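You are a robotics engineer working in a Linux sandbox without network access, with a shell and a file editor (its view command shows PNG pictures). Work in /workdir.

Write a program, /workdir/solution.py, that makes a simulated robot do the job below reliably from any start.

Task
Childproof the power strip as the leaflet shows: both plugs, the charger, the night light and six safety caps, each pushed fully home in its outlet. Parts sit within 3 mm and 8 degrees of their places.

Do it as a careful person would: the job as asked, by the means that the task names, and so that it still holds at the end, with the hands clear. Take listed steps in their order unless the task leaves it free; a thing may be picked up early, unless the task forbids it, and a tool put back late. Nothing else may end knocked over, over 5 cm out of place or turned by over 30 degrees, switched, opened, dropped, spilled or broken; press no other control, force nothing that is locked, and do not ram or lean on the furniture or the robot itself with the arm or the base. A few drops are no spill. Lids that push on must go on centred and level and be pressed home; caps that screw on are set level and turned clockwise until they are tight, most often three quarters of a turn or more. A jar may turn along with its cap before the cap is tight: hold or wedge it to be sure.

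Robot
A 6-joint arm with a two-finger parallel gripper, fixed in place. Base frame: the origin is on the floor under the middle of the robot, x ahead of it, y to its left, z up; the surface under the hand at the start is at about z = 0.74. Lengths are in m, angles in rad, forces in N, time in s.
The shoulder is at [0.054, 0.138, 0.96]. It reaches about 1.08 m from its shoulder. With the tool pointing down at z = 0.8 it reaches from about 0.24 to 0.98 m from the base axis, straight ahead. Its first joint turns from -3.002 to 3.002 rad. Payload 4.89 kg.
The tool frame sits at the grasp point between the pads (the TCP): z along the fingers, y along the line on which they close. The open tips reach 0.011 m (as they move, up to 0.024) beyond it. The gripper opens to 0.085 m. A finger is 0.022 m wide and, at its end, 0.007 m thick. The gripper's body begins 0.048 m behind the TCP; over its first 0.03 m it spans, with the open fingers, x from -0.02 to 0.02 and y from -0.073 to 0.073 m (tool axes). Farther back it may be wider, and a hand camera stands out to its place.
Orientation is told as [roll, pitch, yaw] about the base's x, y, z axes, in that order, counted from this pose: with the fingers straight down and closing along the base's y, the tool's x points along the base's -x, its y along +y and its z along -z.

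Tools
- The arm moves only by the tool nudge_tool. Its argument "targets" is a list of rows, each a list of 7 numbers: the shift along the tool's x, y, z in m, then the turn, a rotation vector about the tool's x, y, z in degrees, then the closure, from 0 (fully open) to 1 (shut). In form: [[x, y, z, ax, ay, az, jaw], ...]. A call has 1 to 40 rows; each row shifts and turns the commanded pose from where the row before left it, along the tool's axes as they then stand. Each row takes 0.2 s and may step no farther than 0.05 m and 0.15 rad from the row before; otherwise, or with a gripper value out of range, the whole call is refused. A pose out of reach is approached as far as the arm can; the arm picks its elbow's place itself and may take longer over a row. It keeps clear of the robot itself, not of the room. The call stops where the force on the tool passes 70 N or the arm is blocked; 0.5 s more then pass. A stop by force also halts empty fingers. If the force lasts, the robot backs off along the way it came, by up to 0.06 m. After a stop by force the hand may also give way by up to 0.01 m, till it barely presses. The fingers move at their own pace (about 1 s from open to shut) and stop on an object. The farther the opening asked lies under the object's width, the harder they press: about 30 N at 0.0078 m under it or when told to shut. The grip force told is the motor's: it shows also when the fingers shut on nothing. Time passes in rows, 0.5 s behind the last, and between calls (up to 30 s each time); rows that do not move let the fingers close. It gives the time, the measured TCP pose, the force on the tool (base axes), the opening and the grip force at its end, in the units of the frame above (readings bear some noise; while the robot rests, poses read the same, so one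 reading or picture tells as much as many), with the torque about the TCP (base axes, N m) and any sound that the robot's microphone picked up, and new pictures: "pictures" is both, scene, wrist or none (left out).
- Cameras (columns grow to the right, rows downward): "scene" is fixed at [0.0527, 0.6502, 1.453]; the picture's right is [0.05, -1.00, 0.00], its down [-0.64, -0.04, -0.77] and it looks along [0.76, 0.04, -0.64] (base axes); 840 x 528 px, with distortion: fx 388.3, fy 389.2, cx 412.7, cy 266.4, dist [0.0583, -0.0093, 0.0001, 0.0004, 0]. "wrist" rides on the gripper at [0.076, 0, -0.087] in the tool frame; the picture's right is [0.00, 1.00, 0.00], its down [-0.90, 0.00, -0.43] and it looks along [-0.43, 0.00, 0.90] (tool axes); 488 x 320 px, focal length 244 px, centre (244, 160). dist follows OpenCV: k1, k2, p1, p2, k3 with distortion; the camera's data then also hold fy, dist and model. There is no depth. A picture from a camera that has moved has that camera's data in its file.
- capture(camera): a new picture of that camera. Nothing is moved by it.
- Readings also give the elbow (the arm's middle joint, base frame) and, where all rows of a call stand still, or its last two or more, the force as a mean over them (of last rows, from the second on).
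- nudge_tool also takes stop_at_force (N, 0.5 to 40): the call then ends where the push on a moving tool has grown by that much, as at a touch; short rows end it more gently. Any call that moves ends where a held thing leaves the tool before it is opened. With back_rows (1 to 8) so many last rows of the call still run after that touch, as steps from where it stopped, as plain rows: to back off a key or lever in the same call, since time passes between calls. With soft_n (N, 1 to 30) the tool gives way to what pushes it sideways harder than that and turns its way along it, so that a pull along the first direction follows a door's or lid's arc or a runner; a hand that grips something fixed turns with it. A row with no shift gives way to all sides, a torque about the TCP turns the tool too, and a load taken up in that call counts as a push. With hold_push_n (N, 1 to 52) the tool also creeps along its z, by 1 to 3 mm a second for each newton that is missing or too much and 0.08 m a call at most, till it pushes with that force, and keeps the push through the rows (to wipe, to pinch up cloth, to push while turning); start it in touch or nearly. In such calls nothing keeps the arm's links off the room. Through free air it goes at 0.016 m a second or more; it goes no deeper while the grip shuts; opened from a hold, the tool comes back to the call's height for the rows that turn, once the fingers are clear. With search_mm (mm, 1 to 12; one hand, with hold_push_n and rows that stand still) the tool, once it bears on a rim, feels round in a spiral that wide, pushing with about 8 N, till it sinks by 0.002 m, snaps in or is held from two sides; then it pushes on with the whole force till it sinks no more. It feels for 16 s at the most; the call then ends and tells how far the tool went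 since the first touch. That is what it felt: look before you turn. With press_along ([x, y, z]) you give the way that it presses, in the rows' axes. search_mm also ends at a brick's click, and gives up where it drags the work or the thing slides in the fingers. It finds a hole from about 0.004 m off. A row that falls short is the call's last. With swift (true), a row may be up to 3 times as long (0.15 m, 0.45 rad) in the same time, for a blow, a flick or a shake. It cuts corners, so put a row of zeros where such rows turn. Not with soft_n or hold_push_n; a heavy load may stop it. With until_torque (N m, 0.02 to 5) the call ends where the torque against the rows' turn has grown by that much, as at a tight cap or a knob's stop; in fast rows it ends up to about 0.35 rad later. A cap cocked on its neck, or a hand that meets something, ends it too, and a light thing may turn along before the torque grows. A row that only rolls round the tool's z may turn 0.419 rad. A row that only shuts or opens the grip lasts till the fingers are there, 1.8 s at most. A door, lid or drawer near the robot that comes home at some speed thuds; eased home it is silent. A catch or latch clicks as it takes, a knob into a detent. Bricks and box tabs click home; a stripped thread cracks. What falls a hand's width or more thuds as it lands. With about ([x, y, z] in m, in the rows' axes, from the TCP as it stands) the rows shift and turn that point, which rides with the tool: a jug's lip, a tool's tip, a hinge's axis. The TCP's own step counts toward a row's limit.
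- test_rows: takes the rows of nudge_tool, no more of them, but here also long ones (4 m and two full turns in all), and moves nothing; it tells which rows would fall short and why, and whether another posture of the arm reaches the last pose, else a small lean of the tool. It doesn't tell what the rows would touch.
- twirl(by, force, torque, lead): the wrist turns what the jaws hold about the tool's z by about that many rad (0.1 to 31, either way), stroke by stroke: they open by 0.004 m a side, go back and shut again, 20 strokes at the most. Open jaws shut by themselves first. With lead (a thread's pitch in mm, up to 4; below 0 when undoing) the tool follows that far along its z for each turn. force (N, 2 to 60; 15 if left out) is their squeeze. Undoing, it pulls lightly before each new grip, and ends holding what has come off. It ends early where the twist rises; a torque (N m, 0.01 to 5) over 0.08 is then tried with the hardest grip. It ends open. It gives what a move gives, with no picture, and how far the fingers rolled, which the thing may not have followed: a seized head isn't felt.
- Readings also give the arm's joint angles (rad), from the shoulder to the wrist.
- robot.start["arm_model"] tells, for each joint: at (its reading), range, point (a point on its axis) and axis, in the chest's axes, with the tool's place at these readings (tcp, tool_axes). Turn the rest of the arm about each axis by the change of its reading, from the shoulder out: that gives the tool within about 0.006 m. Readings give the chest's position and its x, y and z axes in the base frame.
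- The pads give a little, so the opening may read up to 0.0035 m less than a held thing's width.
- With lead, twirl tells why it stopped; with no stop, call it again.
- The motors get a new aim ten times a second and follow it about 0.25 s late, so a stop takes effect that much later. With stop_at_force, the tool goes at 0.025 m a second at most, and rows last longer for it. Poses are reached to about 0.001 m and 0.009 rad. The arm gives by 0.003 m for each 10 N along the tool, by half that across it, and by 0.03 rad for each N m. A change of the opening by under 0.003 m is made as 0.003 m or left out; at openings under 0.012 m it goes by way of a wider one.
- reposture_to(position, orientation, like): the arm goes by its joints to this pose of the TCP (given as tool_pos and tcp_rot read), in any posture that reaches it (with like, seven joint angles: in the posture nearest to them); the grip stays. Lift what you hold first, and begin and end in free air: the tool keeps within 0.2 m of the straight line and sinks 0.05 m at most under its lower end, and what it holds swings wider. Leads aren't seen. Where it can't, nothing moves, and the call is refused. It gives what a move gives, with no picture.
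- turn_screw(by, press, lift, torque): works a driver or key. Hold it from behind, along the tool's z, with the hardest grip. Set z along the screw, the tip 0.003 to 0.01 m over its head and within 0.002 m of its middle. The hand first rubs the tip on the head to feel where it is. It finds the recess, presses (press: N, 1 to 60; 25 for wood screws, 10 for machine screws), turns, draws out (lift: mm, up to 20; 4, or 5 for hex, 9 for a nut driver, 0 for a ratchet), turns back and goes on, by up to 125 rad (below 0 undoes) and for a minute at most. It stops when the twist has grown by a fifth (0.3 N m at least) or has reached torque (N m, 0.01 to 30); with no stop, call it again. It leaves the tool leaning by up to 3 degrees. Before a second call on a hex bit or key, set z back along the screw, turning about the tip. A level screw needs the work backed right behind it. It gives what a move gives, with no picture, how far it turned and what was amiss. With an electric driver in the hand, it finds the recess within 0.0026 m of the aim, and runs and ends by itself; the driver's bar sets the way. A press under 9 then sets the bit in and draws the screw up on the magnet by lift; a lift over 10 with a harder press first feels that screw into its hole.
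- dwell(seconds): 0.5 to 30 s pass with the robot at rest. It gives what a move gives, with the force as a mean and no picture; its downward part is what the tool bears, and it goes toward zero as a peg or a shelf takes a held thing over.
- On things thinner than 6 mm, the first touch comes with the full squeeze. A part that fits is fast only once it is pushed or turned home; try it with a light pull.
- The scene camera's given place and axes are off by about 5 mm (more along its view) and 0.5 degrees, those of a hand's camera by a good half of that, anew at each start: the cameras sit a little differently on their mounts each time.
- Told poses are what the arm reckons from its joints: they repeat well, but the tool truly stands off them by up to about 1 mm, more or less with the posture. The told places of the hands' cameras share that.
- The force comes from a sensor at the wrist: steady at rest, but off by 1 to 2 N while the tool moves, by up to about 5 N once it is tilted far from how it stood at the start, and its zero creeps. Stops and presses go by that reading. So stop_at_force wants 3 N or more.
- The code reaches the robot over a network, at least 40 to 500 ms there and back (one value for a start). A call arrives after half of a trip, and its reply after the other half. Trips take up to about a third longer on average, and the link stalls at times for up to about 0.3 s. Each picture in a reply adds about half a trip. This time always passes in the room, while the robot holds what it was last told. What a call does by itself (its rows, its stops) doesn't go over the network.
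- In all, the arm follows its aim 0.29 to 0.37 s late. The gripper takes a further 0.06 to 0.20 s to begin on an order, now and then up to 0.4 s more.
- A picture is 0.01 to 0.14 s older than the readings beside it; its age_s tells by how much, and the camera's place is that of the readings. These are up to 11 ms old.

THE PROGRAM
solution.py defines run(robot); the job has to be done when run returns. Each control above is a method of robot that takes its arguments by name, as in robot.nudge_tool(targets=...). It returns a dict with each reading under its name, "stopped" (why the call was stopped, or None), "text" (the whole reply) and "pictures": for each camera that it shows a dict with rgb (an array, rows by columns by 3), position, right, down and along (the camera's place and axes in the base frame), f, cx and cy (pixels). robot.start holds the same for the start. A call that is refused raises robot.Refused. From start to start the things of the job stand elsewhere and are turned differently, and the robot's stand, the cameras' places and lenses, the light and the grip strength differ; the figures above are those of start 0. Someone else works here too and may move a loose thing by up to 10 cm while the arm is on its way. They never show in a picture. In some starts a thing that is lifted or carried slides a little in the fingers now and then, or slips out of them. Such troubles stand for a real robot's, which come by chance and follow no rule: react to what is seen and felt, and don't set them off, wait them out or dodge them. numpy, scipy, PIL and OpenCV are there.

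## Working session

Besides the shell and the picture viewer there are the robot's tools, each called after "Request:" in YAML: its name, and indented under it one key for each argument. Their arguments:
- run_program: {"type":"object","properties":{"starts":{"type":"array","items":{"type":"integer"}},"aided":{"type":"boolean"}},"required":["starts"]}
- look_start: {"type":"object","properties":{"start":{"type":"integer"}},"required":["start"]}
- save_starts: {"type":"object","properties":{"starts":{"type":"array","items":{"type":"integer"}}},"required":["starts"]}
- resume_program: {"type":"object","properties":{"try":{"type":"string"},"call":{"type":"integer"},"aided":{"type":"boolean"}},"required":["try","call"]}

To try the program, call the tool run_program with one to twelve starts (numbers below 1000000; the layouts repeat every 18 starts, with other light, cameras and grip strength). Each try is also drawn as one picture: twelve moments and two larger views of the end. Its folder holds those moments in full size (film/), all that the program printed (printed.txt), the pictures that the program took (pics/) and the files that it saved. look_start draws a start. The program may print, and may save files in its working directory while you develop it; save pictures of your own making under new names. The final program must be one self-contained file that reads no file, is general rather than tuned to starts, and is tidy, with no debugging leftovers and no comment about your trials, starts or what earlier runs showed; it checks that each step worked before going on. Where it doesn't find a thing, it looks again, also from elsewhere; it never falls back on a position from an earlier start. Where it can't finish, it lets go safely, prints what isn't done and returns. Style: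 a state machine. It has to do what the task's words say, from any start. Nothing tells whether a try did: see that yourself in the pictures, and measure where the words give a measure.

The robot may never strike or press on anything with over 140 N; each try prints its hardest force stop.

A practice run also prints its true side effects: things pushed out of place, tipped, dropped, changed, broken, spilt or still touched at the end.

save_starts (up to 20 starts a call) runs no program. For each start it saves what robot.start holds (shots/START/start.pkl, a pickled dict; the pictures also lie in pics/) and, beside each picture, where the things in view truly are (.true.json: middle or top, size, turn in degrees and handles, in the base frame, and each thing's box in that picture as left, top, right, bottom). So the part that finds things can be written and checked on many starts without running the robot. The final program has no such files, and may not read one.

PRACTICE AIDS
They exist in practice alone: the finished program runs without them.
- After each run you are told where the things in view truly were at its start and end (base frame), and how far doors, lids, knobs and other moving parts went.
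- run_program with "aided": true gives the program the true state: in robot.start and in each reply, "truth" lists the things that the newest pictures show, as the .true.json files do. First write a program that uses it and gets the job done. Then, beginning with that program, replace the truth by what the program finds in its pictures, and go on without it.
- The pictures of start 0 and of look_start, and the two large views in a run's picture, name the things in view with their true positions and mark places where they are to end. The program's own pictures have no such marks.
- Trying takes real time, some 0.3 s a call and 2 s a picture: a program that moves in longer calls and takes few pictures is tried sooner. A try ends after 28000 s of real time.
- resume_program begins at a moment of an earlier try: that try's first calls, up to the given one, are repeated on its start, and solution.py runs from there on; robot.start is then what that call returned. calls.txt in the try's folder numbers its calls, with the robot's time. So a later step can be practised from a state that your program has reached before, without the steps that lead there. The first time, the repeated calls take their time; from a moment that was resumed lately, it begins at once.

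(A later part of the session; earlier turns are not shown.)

```bash
cd /workdir && cat src/f_arm.py src/g_space.py src/h_world.py
```

```text
# ------------------------------------------------------------------------------------------------ the arm

class Trouble(Exception):
    """A step didn't go as planned."""


class Arm:
    """The robot's controls in terms of poses."""
    OPEN = 0.085

    def __init__(self, robot):
        self.robot, self.mount = robot, Mount()
        self.heard = ""
        self.read(robot.start)
        self.aim, self.opening = self.tool, self.OPEN

    def read(self, reply):
        self.tool = pose(Rotation.from_euler("xyz", reply["tcp_rot"]).as_matrix() @ TOOL_DOWN, reply["tool_pos"])
        self.width, self.squeeze = reply["grip_width"], reply["gripper_force"]
        self.stopped = reply.get("stopped")
        self.heard += str(reply.get("heard") or "")

    def follow(self, poses, **options):
        """Go through these poses, or as far as the robot's own stops allow."""
        closure = float(np.clip(1 - self.opening / self.OPEN, 0, 1))
        for first in range(0, len(poses), 40):
            rows = []
            for T in poses[first:first + 40]:
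                step = inverse(self.aim) @ T
                rows.append([*step[:3, 3].tolist(), *(rotvec(step) / DEG).tolist(), closure])
                self.aim = T
            try:
                self.read(self.robot.nudge_tool(targets=rows, **options))
            except self.robot.Refused as refusal:
                self.aim = self.tool
                raise Trouble(f"the robot refused a move: {refusal}")
            if self.stopped or "hold_push_n" in options:
                self.aim = self.tool
                return

    def travel(self, poses):
        """Go through these poses in free air and check that the arm got there."""
        self.follow(poses)
        distance, angle = apart(self.tool, poses[-1])
        if self.stopped or distance > 0.01 or angle > 0.06:
            self.aim = self.tool
            raise Trouble(f"a move fell short: {self.stopped}")

    def shift(self, by, step=0.02):
        self.travel(between(self.aim, shifted(self.aim, by), step))

    def settle(self):
        """Take out what is left between the measured pose and the aim."""
        goal = self.aim
        for _ in range(2):
            shift, spin = goal[:3, 3] - self.tool[:3, 3], rotvec(goal @ inverse(self.tool))
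            if np.abs(shift).max() < 0.00065 and np.abs(spin).max() < 0.006:
                return
            self.follow(between(goal, shifted(turned(goal, spin), shift)))
            self.aim = goal

    def feel_down(self, depth, force):
        """Go down until the hand meets something; tells whether it did."""
        self.follow(between(self.aim, shifted(self.aim, -Z * depth), 0.003), stop_at_force=force)
        return bool(self.stopped)

    def push_down(self, force, rows, **options):
        self.follow([self.aim] * rows, hold_push_n=force, press_along=(-self.aim[2, :3]).tolist(), **options)

    def set_opening(self, opening):
        self.opening = opening
        self.follow([self.aim])

    def picture(self):
        return View(self.robot.capture(camera="wrist")["pictures"]["wrist"], self.mount, self.tool, self.width)

    def scene(self):
        return View(self.robot.capture(camera="scene")["pictures"]["scene"], Mount())


# ------------------------------------------------------------------------- free space, ways and viewpoints

CAMERA_PLACE, CAMERA_SIGHT = np.array([0.076, 0, -0.087]), unit(np.array([-0.33, 0, 0.944]))


class Space:
    """The table top and the solids on it, as they bear on the arm."""

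    def __init__(self, kinematics, floor, solids):
        self.kinematics, self.floor = kinematics, floor
        self.solids = [(piece, inverse(T), apply(T, piece.centre), np.linalg.norm(piece.half)) for piece, T in solids]

    def distance(self, points, radii=0.0):
        """For groups of balls (n x m x 3): the least gap of each group to the solids, up to about 3 cm."""
        radii = np.broadcast_to(radii, points.shape[:2])
        middle = points.mean(1)
        size = (np.linalg.norm(points - middle[:, None], axis=2) + radii).max(1)
        gap = np.full(len(points), 0.03)
        for piece, to_piece, *_ in self.solids:
            near = piece.distance(apply(to_piece, middle)) < size + 0.03
            if near.any():
                gap[near] = np.minimum(gap[near], (piece.distance(apply(to_piece, points[near])) - radii[near]).min(1))
        return gap

    def clearance(self, poses, width, load=None):
        """For tool poses: the room left to the arm's limits, and the gap round the arm (and the points of its load)."""
        poses = np.asarray(poses).reshape(-1, 4, 4)
        q, room = self.kinematics.solve(poses)
        gap = np.full(len(poses), -1.0)
        good = room > 0
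        if good.any():
            T = poses[good]
            centres, radii = hand_balls(round(width, 3))
            if load is not None:
                centres, radii = np.vstack([centres, load]), np.r_[radii, np.zeros(len(load))]
            hand = centres @ T[:, :3, :3].transpose(0, 2, 1) + T[:, None, :3, 3]
            pads = centres[:, 2] > -0.04
            side, elbow, wrist, link, _ = self.kinematics.frames(q[good])
            bend = wrist + self.kinematics.offset * side
            arm = np.stack([bend + self.kinematics.link * link, bend + 0.05 * link, bend - 0.02 * link, (bend + wrist) / 2,
                            wrist - 0.02 * side, 0.75 * wrist + 0.25 * elbow, 0.5 * (wrist + elbow)], 1)
            groups = [(hand[:, pads], radii[pads]), (hand[:, ~pads], radii[~pads]), (arm, 0.065)]
            gaps = [self.distance(p, r) for p, r in groups] + [(p[..., 2] - r).min(1) - self.floor for p, r in groups[1:]]
            low = (groups[0][0][..., 2] - groups[0][1]).min(1) - self.floor
            gap[good] = np.min(gaps + [np.where(low > -0.009, 0.03, low)], 0)
        return room, gap

    def passable(self, poses, width, load, margin):
        """Whether the arm can go through these poses; near their ends it may be as tight as it is there."""
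        poses = np.array(poses)
        q, _ = self.kinematics.solve(poses)
        room, gap = self.clearance(poses, width, load)
        if room[1:].min() <= 0 or np.abs(np.diff(q, axis=0)).max() > 0.45:
            return False
        centres = hand_balls(round(width, 3))[0] if load is None else np.vstack([hand_balls(round(width, 3))[0], load])
        gap = np.minimum(gap, (poses[:, 2, :3] @ centres.T + poses[:, 2, 3:]).min(1) - self.floor)
        along = np.r_[0, np.cumsum(np.linalg.norm(np.diff(poses[:, :3, 3], axis=0), axis=1))]
        need = np.minimum(margin, np.minimum(gap[0] + 0.1 * along, gap[-1] + 0.1 * (along[-1] - along)) - 0.002)
        return bool(np.all(gap[1:] >= need[1:]))

    def swing(self, A, B, straight, pace):
        """Poses from A (left out) to B with the joints turning evenly; if straight, the TCP keeps to the line."""
        q = self.kinematics.solve([A, B])[0]
        count = int(max(np.abs(q[1] - q[0]).max() / (0.14 * pace), apart(A, B)[0] / (0.045 * pace))) + 1
        while True:
            s = np.linspace(0, 1, count + 1)[:, None]
            poses = self.kinematics.frames(q[0] + s * (q[1] - q[0]))[-1]
            if straight:
                poses[:, :3, 3] = A[:3, 3] + s * (B[:3, 3] - A[:3, 3])
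            poses[0], poses[-1] = A, B
            steps = np.array([apart(a, b) for a, b in zip(poses, poses[1:])])
            excess = (steps / [0.045 * pace, 0.14 * pace]).max()
            if excess <= 1:
                return list(poses[1:])
            if count > 400:
                return None
            count = int(count * min(excess, 1.5)) + 1

    def over(self, T, height):
        """A pose above T, at least this high, drawn in toward the robot as far as the reach demands."""
        up = shifted(T, Z * max(0.0, height - T[2, 3]))
        inward = -heading(bearing(T[:3, 3] - self.kinematics.origin))
        options = [shifted(up, inward * d) for d in np.arange(0, 0.3, 0.01)]
        return options[int(np.argmax(self.kinematics.solve(options)[1] > 0.01))]

    def way(self, A, B, width, load=None):
        """A clear way for the tool from A to B, as low as will do; None if there is none."""
        pace = 1.0 if load is None else 0.6
        heights = self.floor + np.array([0, 0.08, 0.11, 0.15, 0.2, 0.27, 0.35])
        for margin, height, straight in itertools.product((0.02, 0.008), heights, (True, False)):
            a, b = self.over(A, height), self.over(B, height)
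            middle = self.swing(a, b, straight, pace)
            if middle is None:
                continue
            rise = between(A, a, 0.04 * pace) if apart(A, a)[0] > 0.001 else []
            fall = between(b, B, 0.03 * pace) if apart(B, b)[0] > 0.001 else []
            poses = rise + middle + fall + ([] if fall else [B])
            fine = [A] + [T for pair in zip([A] + poses, poses) for T in between(*pair, 0.012, 0.08)]
            if self.passable(fine, width, load, margin):
                return poses
        return None

    def viewpoints(self, target, distance, here, cost, margin=0.015):
        """Tool poses from which the hand camera sees the target, the best first; cost rates the directions to it."""
        axes = np.array([tool_axes(yaw * DEG, pitch * DEG, roll * DEG) for yaw in range(-180, 180, 15)
                         for pitch in range(-40, 61, 10) for roll in (-30, 0, 30)])
        sight = axes @ CAMERA_SIGHT
        poses = np.tile(np.eye(4), (len(axes), 1, 1))
        poses[:, :3, :3], poses[:, :3, 3] = axes, target - distance * sight - axes @ CAMERA_PLACE
        room, gap = self.clearance(poses, Arm.OPEN)
        rays = target - np.linspace(0.035, distance, 10)[:, None] * sight[:, None]
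        hidden = np.clip(0.015 - self.distance(rays), 0, 0.03) * 100
        travel = np.abs(self.kinematics.solve(poses)[0] - self.kinematics.solve(here)[0]).max(1)
        total = cost(sight, axes) + hidden + 0.15 * travel + 0.3 * np.abs(axes[:, 2, 1]) + 3 * np.clip(0.1 - room, 0, 1)
        usable = (room > 0.02) & (gap > margin) & (poses[:, 2, 3] > self.floor + 0.06)
        return [poses[i] for i in np.argsort(total) if usable[i]]


# ---------------------------------------------------------------------------------- the map of the table

LEAFLET = [(("back", 1), "cap"), (("back", 2), "cap"), (("back", 3), "cap"),  # its steps, in their order
           (("front", 0), "cap"), (("front", 2), "cap"), (("front", 3), "cap"),
           (("front", 4), "night light"), (("front", 1), "charger"),
           (("back", 4), "pink plug"), (("back", 0), "teal plug")]
LEAFLET_SIZE, LEAFLET_LEAN = (0.42, 0.3), 27 * DEG
MAP, CELL = ((-0.8, 0.8), (-0.6, 0.5)), 0.004  # the mapped area, along and across the strip
MARKS = {  # how a kind of part shows from above: its colour, the height of that, and the least share of it round its middle
    "cap": ("white", 0.018, 0.52), "charger": ("black", 0.016, 0.75), "night light": ("yellow", 0.022, 0.45),
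    "teal plug": ("teal", 0.011, 0.5), "pink plug": ("pink", 0.011, 0.5)}


@dataclass(eq=False)
class Part:
    """A loose part: its middle and, once it has been looked at closely, its pose."""
    kind: str
    place: np.ndarray
    share: float
    pose: np.ndarray = None
    setbacks: int = 0

    def solids(self):
        if self.pose is not None:
            return [(piece, self.pose) for piece in SHAPES[self.kind]]
        size = {"cap": (46, 46, 36), "charger": (56, 56, 34), "night light": (62, 62, 40)}.get(self.kind, (50, 50, 22))
        return [(Piece((0, 0, 0), size, 10), pose(p=self.place))]


class World:
    """What is known of the table and the things on it."""

    def __init__(self, kinematics, strip):
        self.kinematics, self.strip = kinematics, strip
        self.loose, self.home = [], {}
        self.walls, self.devices, self.table, self.room = [], [], None, None
        self.things = [(Piece((0, 0, 40), (3000, 3000, 140)), strip), (Piece((0, 320, 120), (900, 400, 300)), strip)]

    @property
    def floor(self):
        return self.strip[2, 3] - STRIP_HEIGHT

    def seat(self, outlet):
        return self.strip @ pose(p=OUTLETS[outlet])

    def fittings(self):
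        """The strip's switch and the parts that sit in its outlets."""
        return [(STRIP_SWITCH, self.strip)] + [(piece, self.seat(outlet)) for outlet, kind in self.home.items()
                                               for piece in SHAPES[kind] if piece.centre[2] > 0]

    def space(self, without=None):
        solids = [(piece, self.strip) for piece in [STRIP_BODY] + STRIP_TABS] + self.fittings() + self.things + self.walls
        return Space(self.kinematics, self.floor, solids + [s for part in self.loose if part is not without for s in part.solids()])

    def grid(self, height=0.0):
        return plane_grid(pose(self.frame[:3, :3], [*self.frame[:2, 3], self.floor + height]), *MAP, CELL)

    def cells(self, points):
        return (apply(inverse(self.frame), points)[..., :2] - np.array(MAP)[:, 0]) / CELL

    def box(self, cells, height, pad=0.0):
        """An upright box round these cells of the grid."""
        points = self.grid()[cells][:, :2].astype(np.float32)
        centre, size, angle = cv2.minAreaRect(points)
        piece = Piece((0, 0, height / MM / 2), np.r_[np.array(size) + CELL + 2 * pad, height] / MM, 2)
        return piece, pose(turn(Z * angle * DEG), [*centre, self.floor])

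    def mosaic(self, views, images, unknown, grid, least=1):
        """The mean of the pictures' values at the grid's points, and how far each is seen by the least number of them."""
        total, weight = np.zeros((2, *grid.shape[:2]), np.float32)
        for view, image, mask in zip(views, images, unknown):
            pixels = view.project(grid)
            known = sample((~mask).astype(np.float32), pixels, 0.0)
            total += known * sample(image, pixels)
            weight += known
        return total / np.maximum(weight, least), np.minimum(weight / least, 1)

    def map_table(self, views):
        """Find the table top, the walls that may stand round it, the leaflet and the other large things on it."""
        self.frame = self.strip
        grid = self.grid()
        wood = [view.colour("wood") * soft((view.colour("level") - 0.55) / 0.1) * ~view.colour("hand") for view in views]
        bare = np.max([sample(image, view.project(grid), 0.0) for view, image in zip(views, wood)], 0) > 0.25
        _, labels, stats, _ = cv2.connectedComponentsWithStats(cv2.morphologyEx(bare.astype(np.uint8), cv2.MORPH_CLOSE, disc(2)))
        top = np.zeros(bare.shape, np.uint8)
        paint(top, np.argwhere(labels == 1 + stats[1:, cv2.CC_STAT_AREA].argmax())[:, ::-1])
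        self.table = cv2.erode(top, disc(3), borderValue=0) > 0
        self.room = CELL * cv2.distanceTransform((bare & self.table).astype(np.uint8), cv2.DIST_L2, 5)
        self.walls = self.walls_round(*self.box(top > 0, 1.0))
        self.things, self.devices = self.find_leaflet(~bare & self.table), []
        hidden = [view.colour("hand") | view.cover([STRIP_BODY], self.strip, 2) for view in views]
        for piece, T in self.things:
            hidden = [mask | view.cover([piece], T, 2) for view, mask in zip(views, hidden)]
        holder, devices = [view.colour("blue") for view in views], [1 - image for image in wood]
        for images, height, pad in ((holder, 0.021, 0.0), (devices, 0.11, 0.006)):
            share, _ = self.mosaic(views, images, hidden, self.grid(0.02))
            cells = cv2.morphologyEx(((share > 0.55) & self.table).astype(np.uint8), cv2.MORPH_CLOSE, disc(2))
            count, labels = cv2.connectedComponents(cv2.morphologyEx(cells, cv2.MORPH_OPEN, disc(6)))
            for cells in (labels == number for number in range(1, count)):
                if cells.sum() * CELL ** 2 > 0.004:
                    piece, T = self.box(cells, height, pad)
                    self.things.append((piece, T))
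                    hidden = [mask | view.cover([piece], T, 3) for view, mask in zip(views, hidden)]
                    self.devices += [T[:3, 3]] * (images is devices)

    def walls_round(self, piece, T):
        """A wall is taken to stand at each side of the table but the one that the robot works from."""
        robot, walls = apply(inverse(T), self.kinematics.origin), []
        for axis, sign in itertools.product((0, 1), (-1, 1)):
            if sign * robot[axis] < piece.half[axis] - 0.3:
                out = sign * np.eye(3)[axis]
                walls.append((Piece(out * (piece.half[axis] / MM + 100), 4000 - 3800 * np.abs(out)), T))
        return walls

    def find_leaflet(self, taken):
        """The leaflet as a thick slab that leans back from the long straight foot which it turns to the robot."""
        width, height = LEAFLET_SIZE
        local, best = plane_grid(np.eye(4), (-0.26, 0.26), (-0.26, 0.26), CELL), (0.6, None)
        for yaw in np.arange(-60, 61) * DEG:
            u, v, _ = np.moveaxis(local @ turn(Z * yaw), -1, 0)
            inside = soft(np.minimum(width / 2 - np.abs(u), np.minimum(v, 0.1 - v)) / CELL)
            rim = soft(np.minimum(width / 2 + 0.02 - np.abs(u), np.minimum(v + 0.02, 0.1 - v)) / CELL) - inside
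            (x, y), score = peak(cv2.filter2D(taken.astype(np.float32), -1, inside / inside.sum() - rim / rim.sum()))
            if score > best[0]:
                best = (score, pose(turn(Z * yaw) @ self.frame[:3, :3], self.grid()[0, 0] + CELL * self.frame[:3, :3] @ [x, y, 0]))
        if best[1] is None:
            return []
        slab = Piece((0, 60, height / MM / 2), (width / MM + 12, 124, height / MM + 10))
        return [(slab, best[1] @ pose(turn(-X * LEAFLET_LEAN)))]

    def read_colours(self, view):
        """Mark the pixels where other things may have the parts' colours; on the strip, judge white and black by its grey."""
        body = view.cover([STRIP_BODY] + STRIP_TABS, self.strip, 1)
        faces = np.any([view.cover([Piece((0, -2.6, 0), (39, 36, 0.5))], self.seat(outlet), 1) for outlet in OUTLETS], 0)
        lettering = view.cover([Piece((162, 0, 0), (36, 110, 0.5))], self.strip)
        below = view.at_height(np.dstack(np.indices(view.shape)[::-1]), self.floor)
        beyond = sample(self.table.astype(np.float32), self.cells(below), 0.0) < 0.5
        other = faces | lettering | beyond
        for piece, T in self.fittings() + [thing for thing in self.things if thing[0].half[2] > 0.02]:
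            other |= view.cover([piece], T, 2)
        view.unknown = other | view.colour("hand")
        light, grey = view.colour("light"), view.cover([Piece((18, 0, 0), (320, 116, 0.5))], self.strip) & ~view.unknown
        if grey.sum() > 50:
            ratio = light / np.median(light[grey])
            view.maps["white"][body] = (view.colour("plain") * soft((ratio - 1.25) / 0.15))[body]
            view.maps["black"][body] = soft((0.6 - ratio) / 0.1)[body]

    def support(self, points, reach=0.0):
        """The height of the top that a part at these points would lie on."""
        height = np.full(np.shape(points)[:-1], self.floor)
        for piece, T in [(STRIP_BODY, self.strip)] + [thing for thing in self.things if thing[0].half[2] < 0.02]:
            over = np.all(np.abs(apply(inverse(T), points) - piece.centre)[..., :2] < piece.half[:2] + reach, -1)
            height[over] = apply(T, piece.centre)[2] + piece.half[2]
        return height

    def spot_parts(self, views, around=None):
        """Renew the list of loose parts in the area that these pictures show, or in the part of it round a point.

        Near by, a glare can look like a cap, so there a part has to show in two pictures.
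        """
        for view in views:
            self.read_colours(view)
        ground = self.grid()
        ground[..., 2] = self.support(ground)
        area = self.table if around is None else np.linalg.norm(ground - around, axis=2) < 0.15
        found, kept = [], []
        for kind, (colour, height, least) in MARKS.items():
            grid = ground + Z * height
            images, unknown = [view.colour(colour) for view in views], [view.unknown for view in views]
            share, known = self.mosaic(views, images, unknown, grid, 1 if around is None else 2)
            share, known = (cv2.GaussianBlur(image, (0, 0), 0.008 / CELL) for image in (share, known * area))
            unseen = [part for part in self.loose if part.kind == kind and sample(known, self.cells([[part.place]])) < 0.9]
            for cell in map(tuple, np.argwhere(area & (share > least) & (share == cv2.dilate(share, disc(6))))):
                near = (np.linalg.norm(grid - grid[cell], axis=2) < 0.02) * np.maximum(share - 0.5 * share[cell], 0)
                new = Part(kind, np.tensordot(near, grid, 2) / near.sum(), share[cell])
                old = next((part for part in self.loose if part.kind == kind and np.linalg.norm((new.place - part.place)[:2]) < 0.022), new)
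                if old.pose is None and old not in unseen:
                    old.place, old.share = new.place, new.share
                found.append(old)
            found += unseen
        vacancies = [kind for outlet, kind in LEAFLET if outlet not in self.home]
        for part in sorted(found, key=lambda part: (part.kind != "night light", 0.05 * part.setbacks - part.share)):
            if part.kind in vacancies and all(np.linalg.norm(part.place - other.place) > (0.037 if other.kind == "night light" else 0.02)
                                              for other in kept):
                vacancies.remove(part.kind)
                kept.append(part)
        self.loose = kept
```

```bash
cd /workdir && cat src/i_grips.py
```

```text
# ------------------------------------------------------------------------------------------------- grips

BACK_OFF = 0.03  # the hand comes to a grip, and leaves it, this far along its fingers
SPARE = 0.014  # the jaws come this much wider than the part
CORD = 0.48  # a plug goes this far from its device without pulling at it
HOVER = 0.03  # the height of a held part over its seat when it is checked


@dataclass
class Grip:
    """The tool's pose in the part's frame, the width held, the opening to come with and what the hold is worth."""
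    tool: np.ndarray
    width: float
    opening: float
    merit: float
    square: bool = True


@dataclass
class Plan:
    """A grip and where it takes the part: into its seat, or to a place on the table that allows a better grip."""
    grip: Grip
    goal: np.ndarray
    final: bool


def backed(tool, distance=BACK_OFF):
    return tool @ pose(p=-Z * distance)


@functools.lru_cache(maxsize=None)
def holds_of(kind, axis, angle):
    """With the jaws closing along this axis of the part and the fingers at this angle to its z axis:
    the tool's axes, and for each good place of the finger tips that place, the width held and the merit."""
    y = np.eye(3)[axis]
    z = turn(y * angle * DEG) @ -Z
    R = np.array([np.cross(y, z), y, z]).T
    grid = plane_grid(pose(R[:, [0, 2, 1]], SHAPES[kind][0].centre), (-0.05, 0.05), (-0.05, 0.05), MM)
    half = np.zeros(grid.shape[:2], np.float32)
    for piece in SHAPES[kind]:
        outside = np.clip(piece.distance(grid + y * piece.centre[axis]) + piece.radius, 0, 1)
        reach = abs(piece.centre[axis]) + piece.half[axis] - piece.radius + np.sqrt(np.clip(piece.radius ** 2 - outside ** 2, 0, 1))
        half = np.maximum(half, np.float32(np.where(outside <= piece.radius, reach, 0)))
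    pad = {"anchor": (11, 30), "borderType": cv2.BORDER_CONSTANT}
    held = cv2.dilate(half, np.ones((31, 23), np.uint8), **pad)
    passed = cv2.dilate(half, np.ones((103, 27), np.uint8), anchor=(13, 100))
    holds = []
    for level in {abs(piece.centre[axis]) + piece.half[axis] for piece in SHAPES[kind] if piece.sharp}:
        touched = np.float32(half > level - 0.0013)
        area, moment = (cv2.boxFilter(image, -1, (23, 31), normalize=False, **pad)
                        for image in (touched, touched * np.float32(grid[..., 1 - axis])))
        good = (np.abs(held - level) < 0.0003) & (passed < level + 0.0013) & (area > 30) & (level > 0.004)
        depth = (grid[good] - SHAPES[kind][0].centre) @ z
        merit = np.minimum(area[good] / 300, 1) + area[good] / 5000 - 40 * np.abs(moment[good] / area[good]) - 4 * np.abs(depth)
        holds.append(np.c_[grid[good], np.full(good.sum(), 2 * level), merit])
    return R, np.vstack(holds)


def grips_of(kind, floors):
    """The best grips that keep the fingers off these floors: each the downward direction in the part's frame and a depth."""
    grips = []
    for axis, angle in itertools.product((0, 1), range(0, 360, 5)):
        y = np.eye(3)[axis]
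        if any(down @ turn(y * angle * DEG) @ -Z < np.cos(71 * DEG) or abs(down @ y) > 0.6 for down, _ in floors):
            continue
        R, holds = holds_of(kind, axis, angle)
        for down, depth in floors:
            lowest = holds[:, :3] @ down + 0.011 * abs(down @ R[:, 0]) + (holds[:, 3] / 2 + 0.012) * abs(down @ y)
            holds = holds[lowest < depth - 0.0025]
        if len(holds):
            *tip, width, merit = holds[holds[:, 4].argmax()]
            tool = pose(R, tip - tip_depth(width) * R[:, 2])
            grips += [Grip(tool @ pose(turn(Z * flip)), width, width + SPARE, merit) for flip in (0, np.pi)]
    return grips


def floor_under(kind, T):
    down = -T[2, :3]
    return down, (corners_of(kind) @ down).max()


def skewed(kind, T, grips):
    """These grips turned about the vertical: enough to fetch a part which the hand can't meet squarely."""
    middle, result = SHAPES[kind][0].centre, []
    for grip, angle in itertools.product(grips, (-45, -30, -15, 15, 30, 45)):
        tool = turned(grip.tool, T[2, :3] * angle * DEG, middle)
        opening = 2 * np.abs((corners_of(kind) - middle) @ tool[:3, 1]).max() + 0.01
        result.append(Grip(tool, grip.width, min(opening, Arm.OPEN), grip.merit - 0.6 - abs(angle) / 40, False))
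    return result


def squared(hold, grip, kind):
    """The part's pose in the tool frame once the pads have squared and centred it."""
    middle = apply(hold, SHAPES[kind][0].centre)
    hold = turned(hold, np.cross(hold[:3, :3] @ grip.tool[:3, 1], Y), middle)
    return shifted(hold, -Y * middle[1])


class Planner:
    """Chooses how to take a part to its outlet."""

    def __init__(self, world, part, outlet, here):
        self.world, self.part, self.kind, self.space = world, part, part.kind, world.space(without=part)
        self.seats = [turned(world.seat(outlet), Z * angle) for angle in (0, np.pi)]
        self.here = here

    def strain(self, tools, opening, leave):
        """The cost of these tool poses and of the poses that the hand leaves them by; infinite where it can't be."""
        tools = np.asarray(tools)
        away = tools @ pose(p=-Z * BACK_OFF) if leave == "back" else pose(p=Z * HOVER) @ tools
        checks = [(tools, opening), (away, opening)] + [(tools, opening - SPARE)] * (leave == "up")
        room, gap = np.min([self.space.clearance(*check) for check in checks], 0)
        cost = 0.4 * (np.arccos(np.clip(-tools[:, 2, 2], -1, 1)) / (45 * DEG)) ** 2
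        cost += 60 * np.clip(0.008 - gap, 0, 1) + 4 * np.clip(0.1 - room, 0, 1)
        return np.where((room > 0.005) & (gap > 0.0003), cost, np.inf)

    def strains(self, grips, T, leave="back"):
        """The cost of each grip on the part at this pose."""
        cost, openings = np.zeros(len(grips)), np.round([grip.opening for grip in grips], 3)
        for opening in set(openings):
            cost[openings == opening] = self.strain([T @ g.tool for g, o in zip(grips, openings) if o == opening], opening, leave)
        return cost

    def travel(self, A, B):
        return 0.04 * np.abs(self.space.kinematics.solve(A)[0] - self.space.kinematics.solve(B)[0]).max(1)

    def finals(self, T):
        """Grips that can set the part into its outlet after it lay as at T: cost, grip and seat, the best first."""
        grips = [grip for rise in (0.0, 0.011) for grip in grips_of(self.kind, [floor_under(self.kind, T), (-Z, -rise)])]
        options = [(cost - grip.merit, grip, seat) for seat in self.seats
                   for cost, grip in zip(1.5 * self.strains(grips, seat, "up"), grips) if np.isfinite(cost)]
        return sorted(options, key=lambda option: option[0])

    def direct(self):
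        """Plans that go straight to the outlet, with their costs."""
        T, finals = self.part.pose, self.finals(self.part.pose)
        picks = self.strains([grip for _, grip, _ in finals], T)
        return [(cost + pick + self.travel(T @ grip.tool, self.here)[0] + self.travel(T @ grip.tool, seat @ grip.tool)[0],
                 Plan(grip, seat, True)) for (cost, grip, seat), pick in zip(finals, picks) if np.isfinite(pick)]

    def spots(self):
        """Free places on the table, those nearest to the part's way first; a plug stays within its cord's reach."""
        world, place = self.world, self.part.place
        points = world.grid()[::7, ::7][world.room[::7, ::7] > 0.035]
        points = points[self.space.distance(points[:, None] + Z * 0.015, 0.03) > 0.025]
        if self.kind.endswith("plug") and world.devices:
            device = min(world.devices, key=lambda device: np.linalg.norm(device - place))
            points = points[np.linalg.norm(points - device, axis=1) < CORD]
        near = np.linalg.norm(points - place, axis=1) + 3 * np.clip(np.linalg.norm((points - world.kinematics.origin)[:, :2], axis=1) - 0.85, 0, 1)
        return points[np.argsort(near)][:120]

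    def staged(self):
        """Plans that first set the part down elsewhere or otherwise, with their costs."""
        T, plans, spots = self.part.pose, [], self.spots()
        rests = [rest @ pose(turn(Z * a)) for rest, rise in rests_of(self.kind) if rise > 0.0005 or self.kind == "cap" and rest[2, 2] > 0.99
                 for a in ((0, np.pi) if abs(rest[2, 2]) < 0.99 else (0,))]
        for rest in rests:
            grips = grips_of(self.kind, [floor_under(self.kind, T), floor_under(self.kind, rest)])
            if rest[2, :3] @ T[2, :3] > 0.98:
                grips += skewed(self.kind, T, grips)
            picks = self.strains(grips, T) - [grip.merit for grip in grips] + 0.5 * (rest[2, 2] > 0.99)
            moves = [(picks[i], grips[i]) for i in np.argsort(picks)[:4] if np.isfinite(picks[i])]
            finals = {}
            for option in self.finals(rest) if moves else ():
                finals.setdefault(tuple(np.round(option[1].tool[:3, :3], 2).ravel()), option)
            finals = list(finals.values())[:16]
            if not finals and rest[2, 2] < T[2, 2] + 0.3:
                continue
            for first in range(0, len(spots) if moves else 0, 12):
                places = np.array([shifted(turned(rest, Z * yaw * DEG, (0, 0, 0)), spot)
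                                   for spot in spots[first:first + 12] for yaw in range(0, 360, 15)])
                then = np.min([cost + self.strain(places @ grip.tool, grip.opening, "back") for cost, grip, _ in finals]
                              or [np.full(len(places), 5.0)], 0) + 2 * np.linalg.norm(places[:, :3, 3] - T[:3, 3], axis=1)
                found = []
                for pick, grip in moves:
                    tools = places @ grip.tool
                    cost = pick + then + self.strain(tools, grip.opening, "back") + 3 * self.travel(tools, T @ grip.tool)
                    found += [(cost[i], Plan(grip, places[i], False)) for i in np.argsort(cost)[:2] if np.isfinite(cost[i])]
                plans += found
                if found:
                    break
        return plans

    def workable(self, plan):
        """Whether there are ways to the grip and on to the goal."""
        grip, start = plan.grip, self.part.pose @ plan.grip.tool
        load = apply(inverse(grip.tool), corners_of(self.kind))
        return bool(self.world.space().way(self.here, backed(start), grip.opening)
                    and self.space.way(start, shifted(plan.goal, Z * HOVER) @ grip.tool, grip.width, load))

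    def choose(self, passed_over=0):
        """The best workable plan, or a later one if the best has let the robot down; None if there is none."""
        for make in (self.direct, self.staged):
            plans = [plan for _, plan in sorted(make(), key=lambda option: option[0])]
            workable = list(itertools.islice(filter(self.workable, plans[:12]), passed_over + 1))
            if workable:
                return workable[-1]
        return None
```

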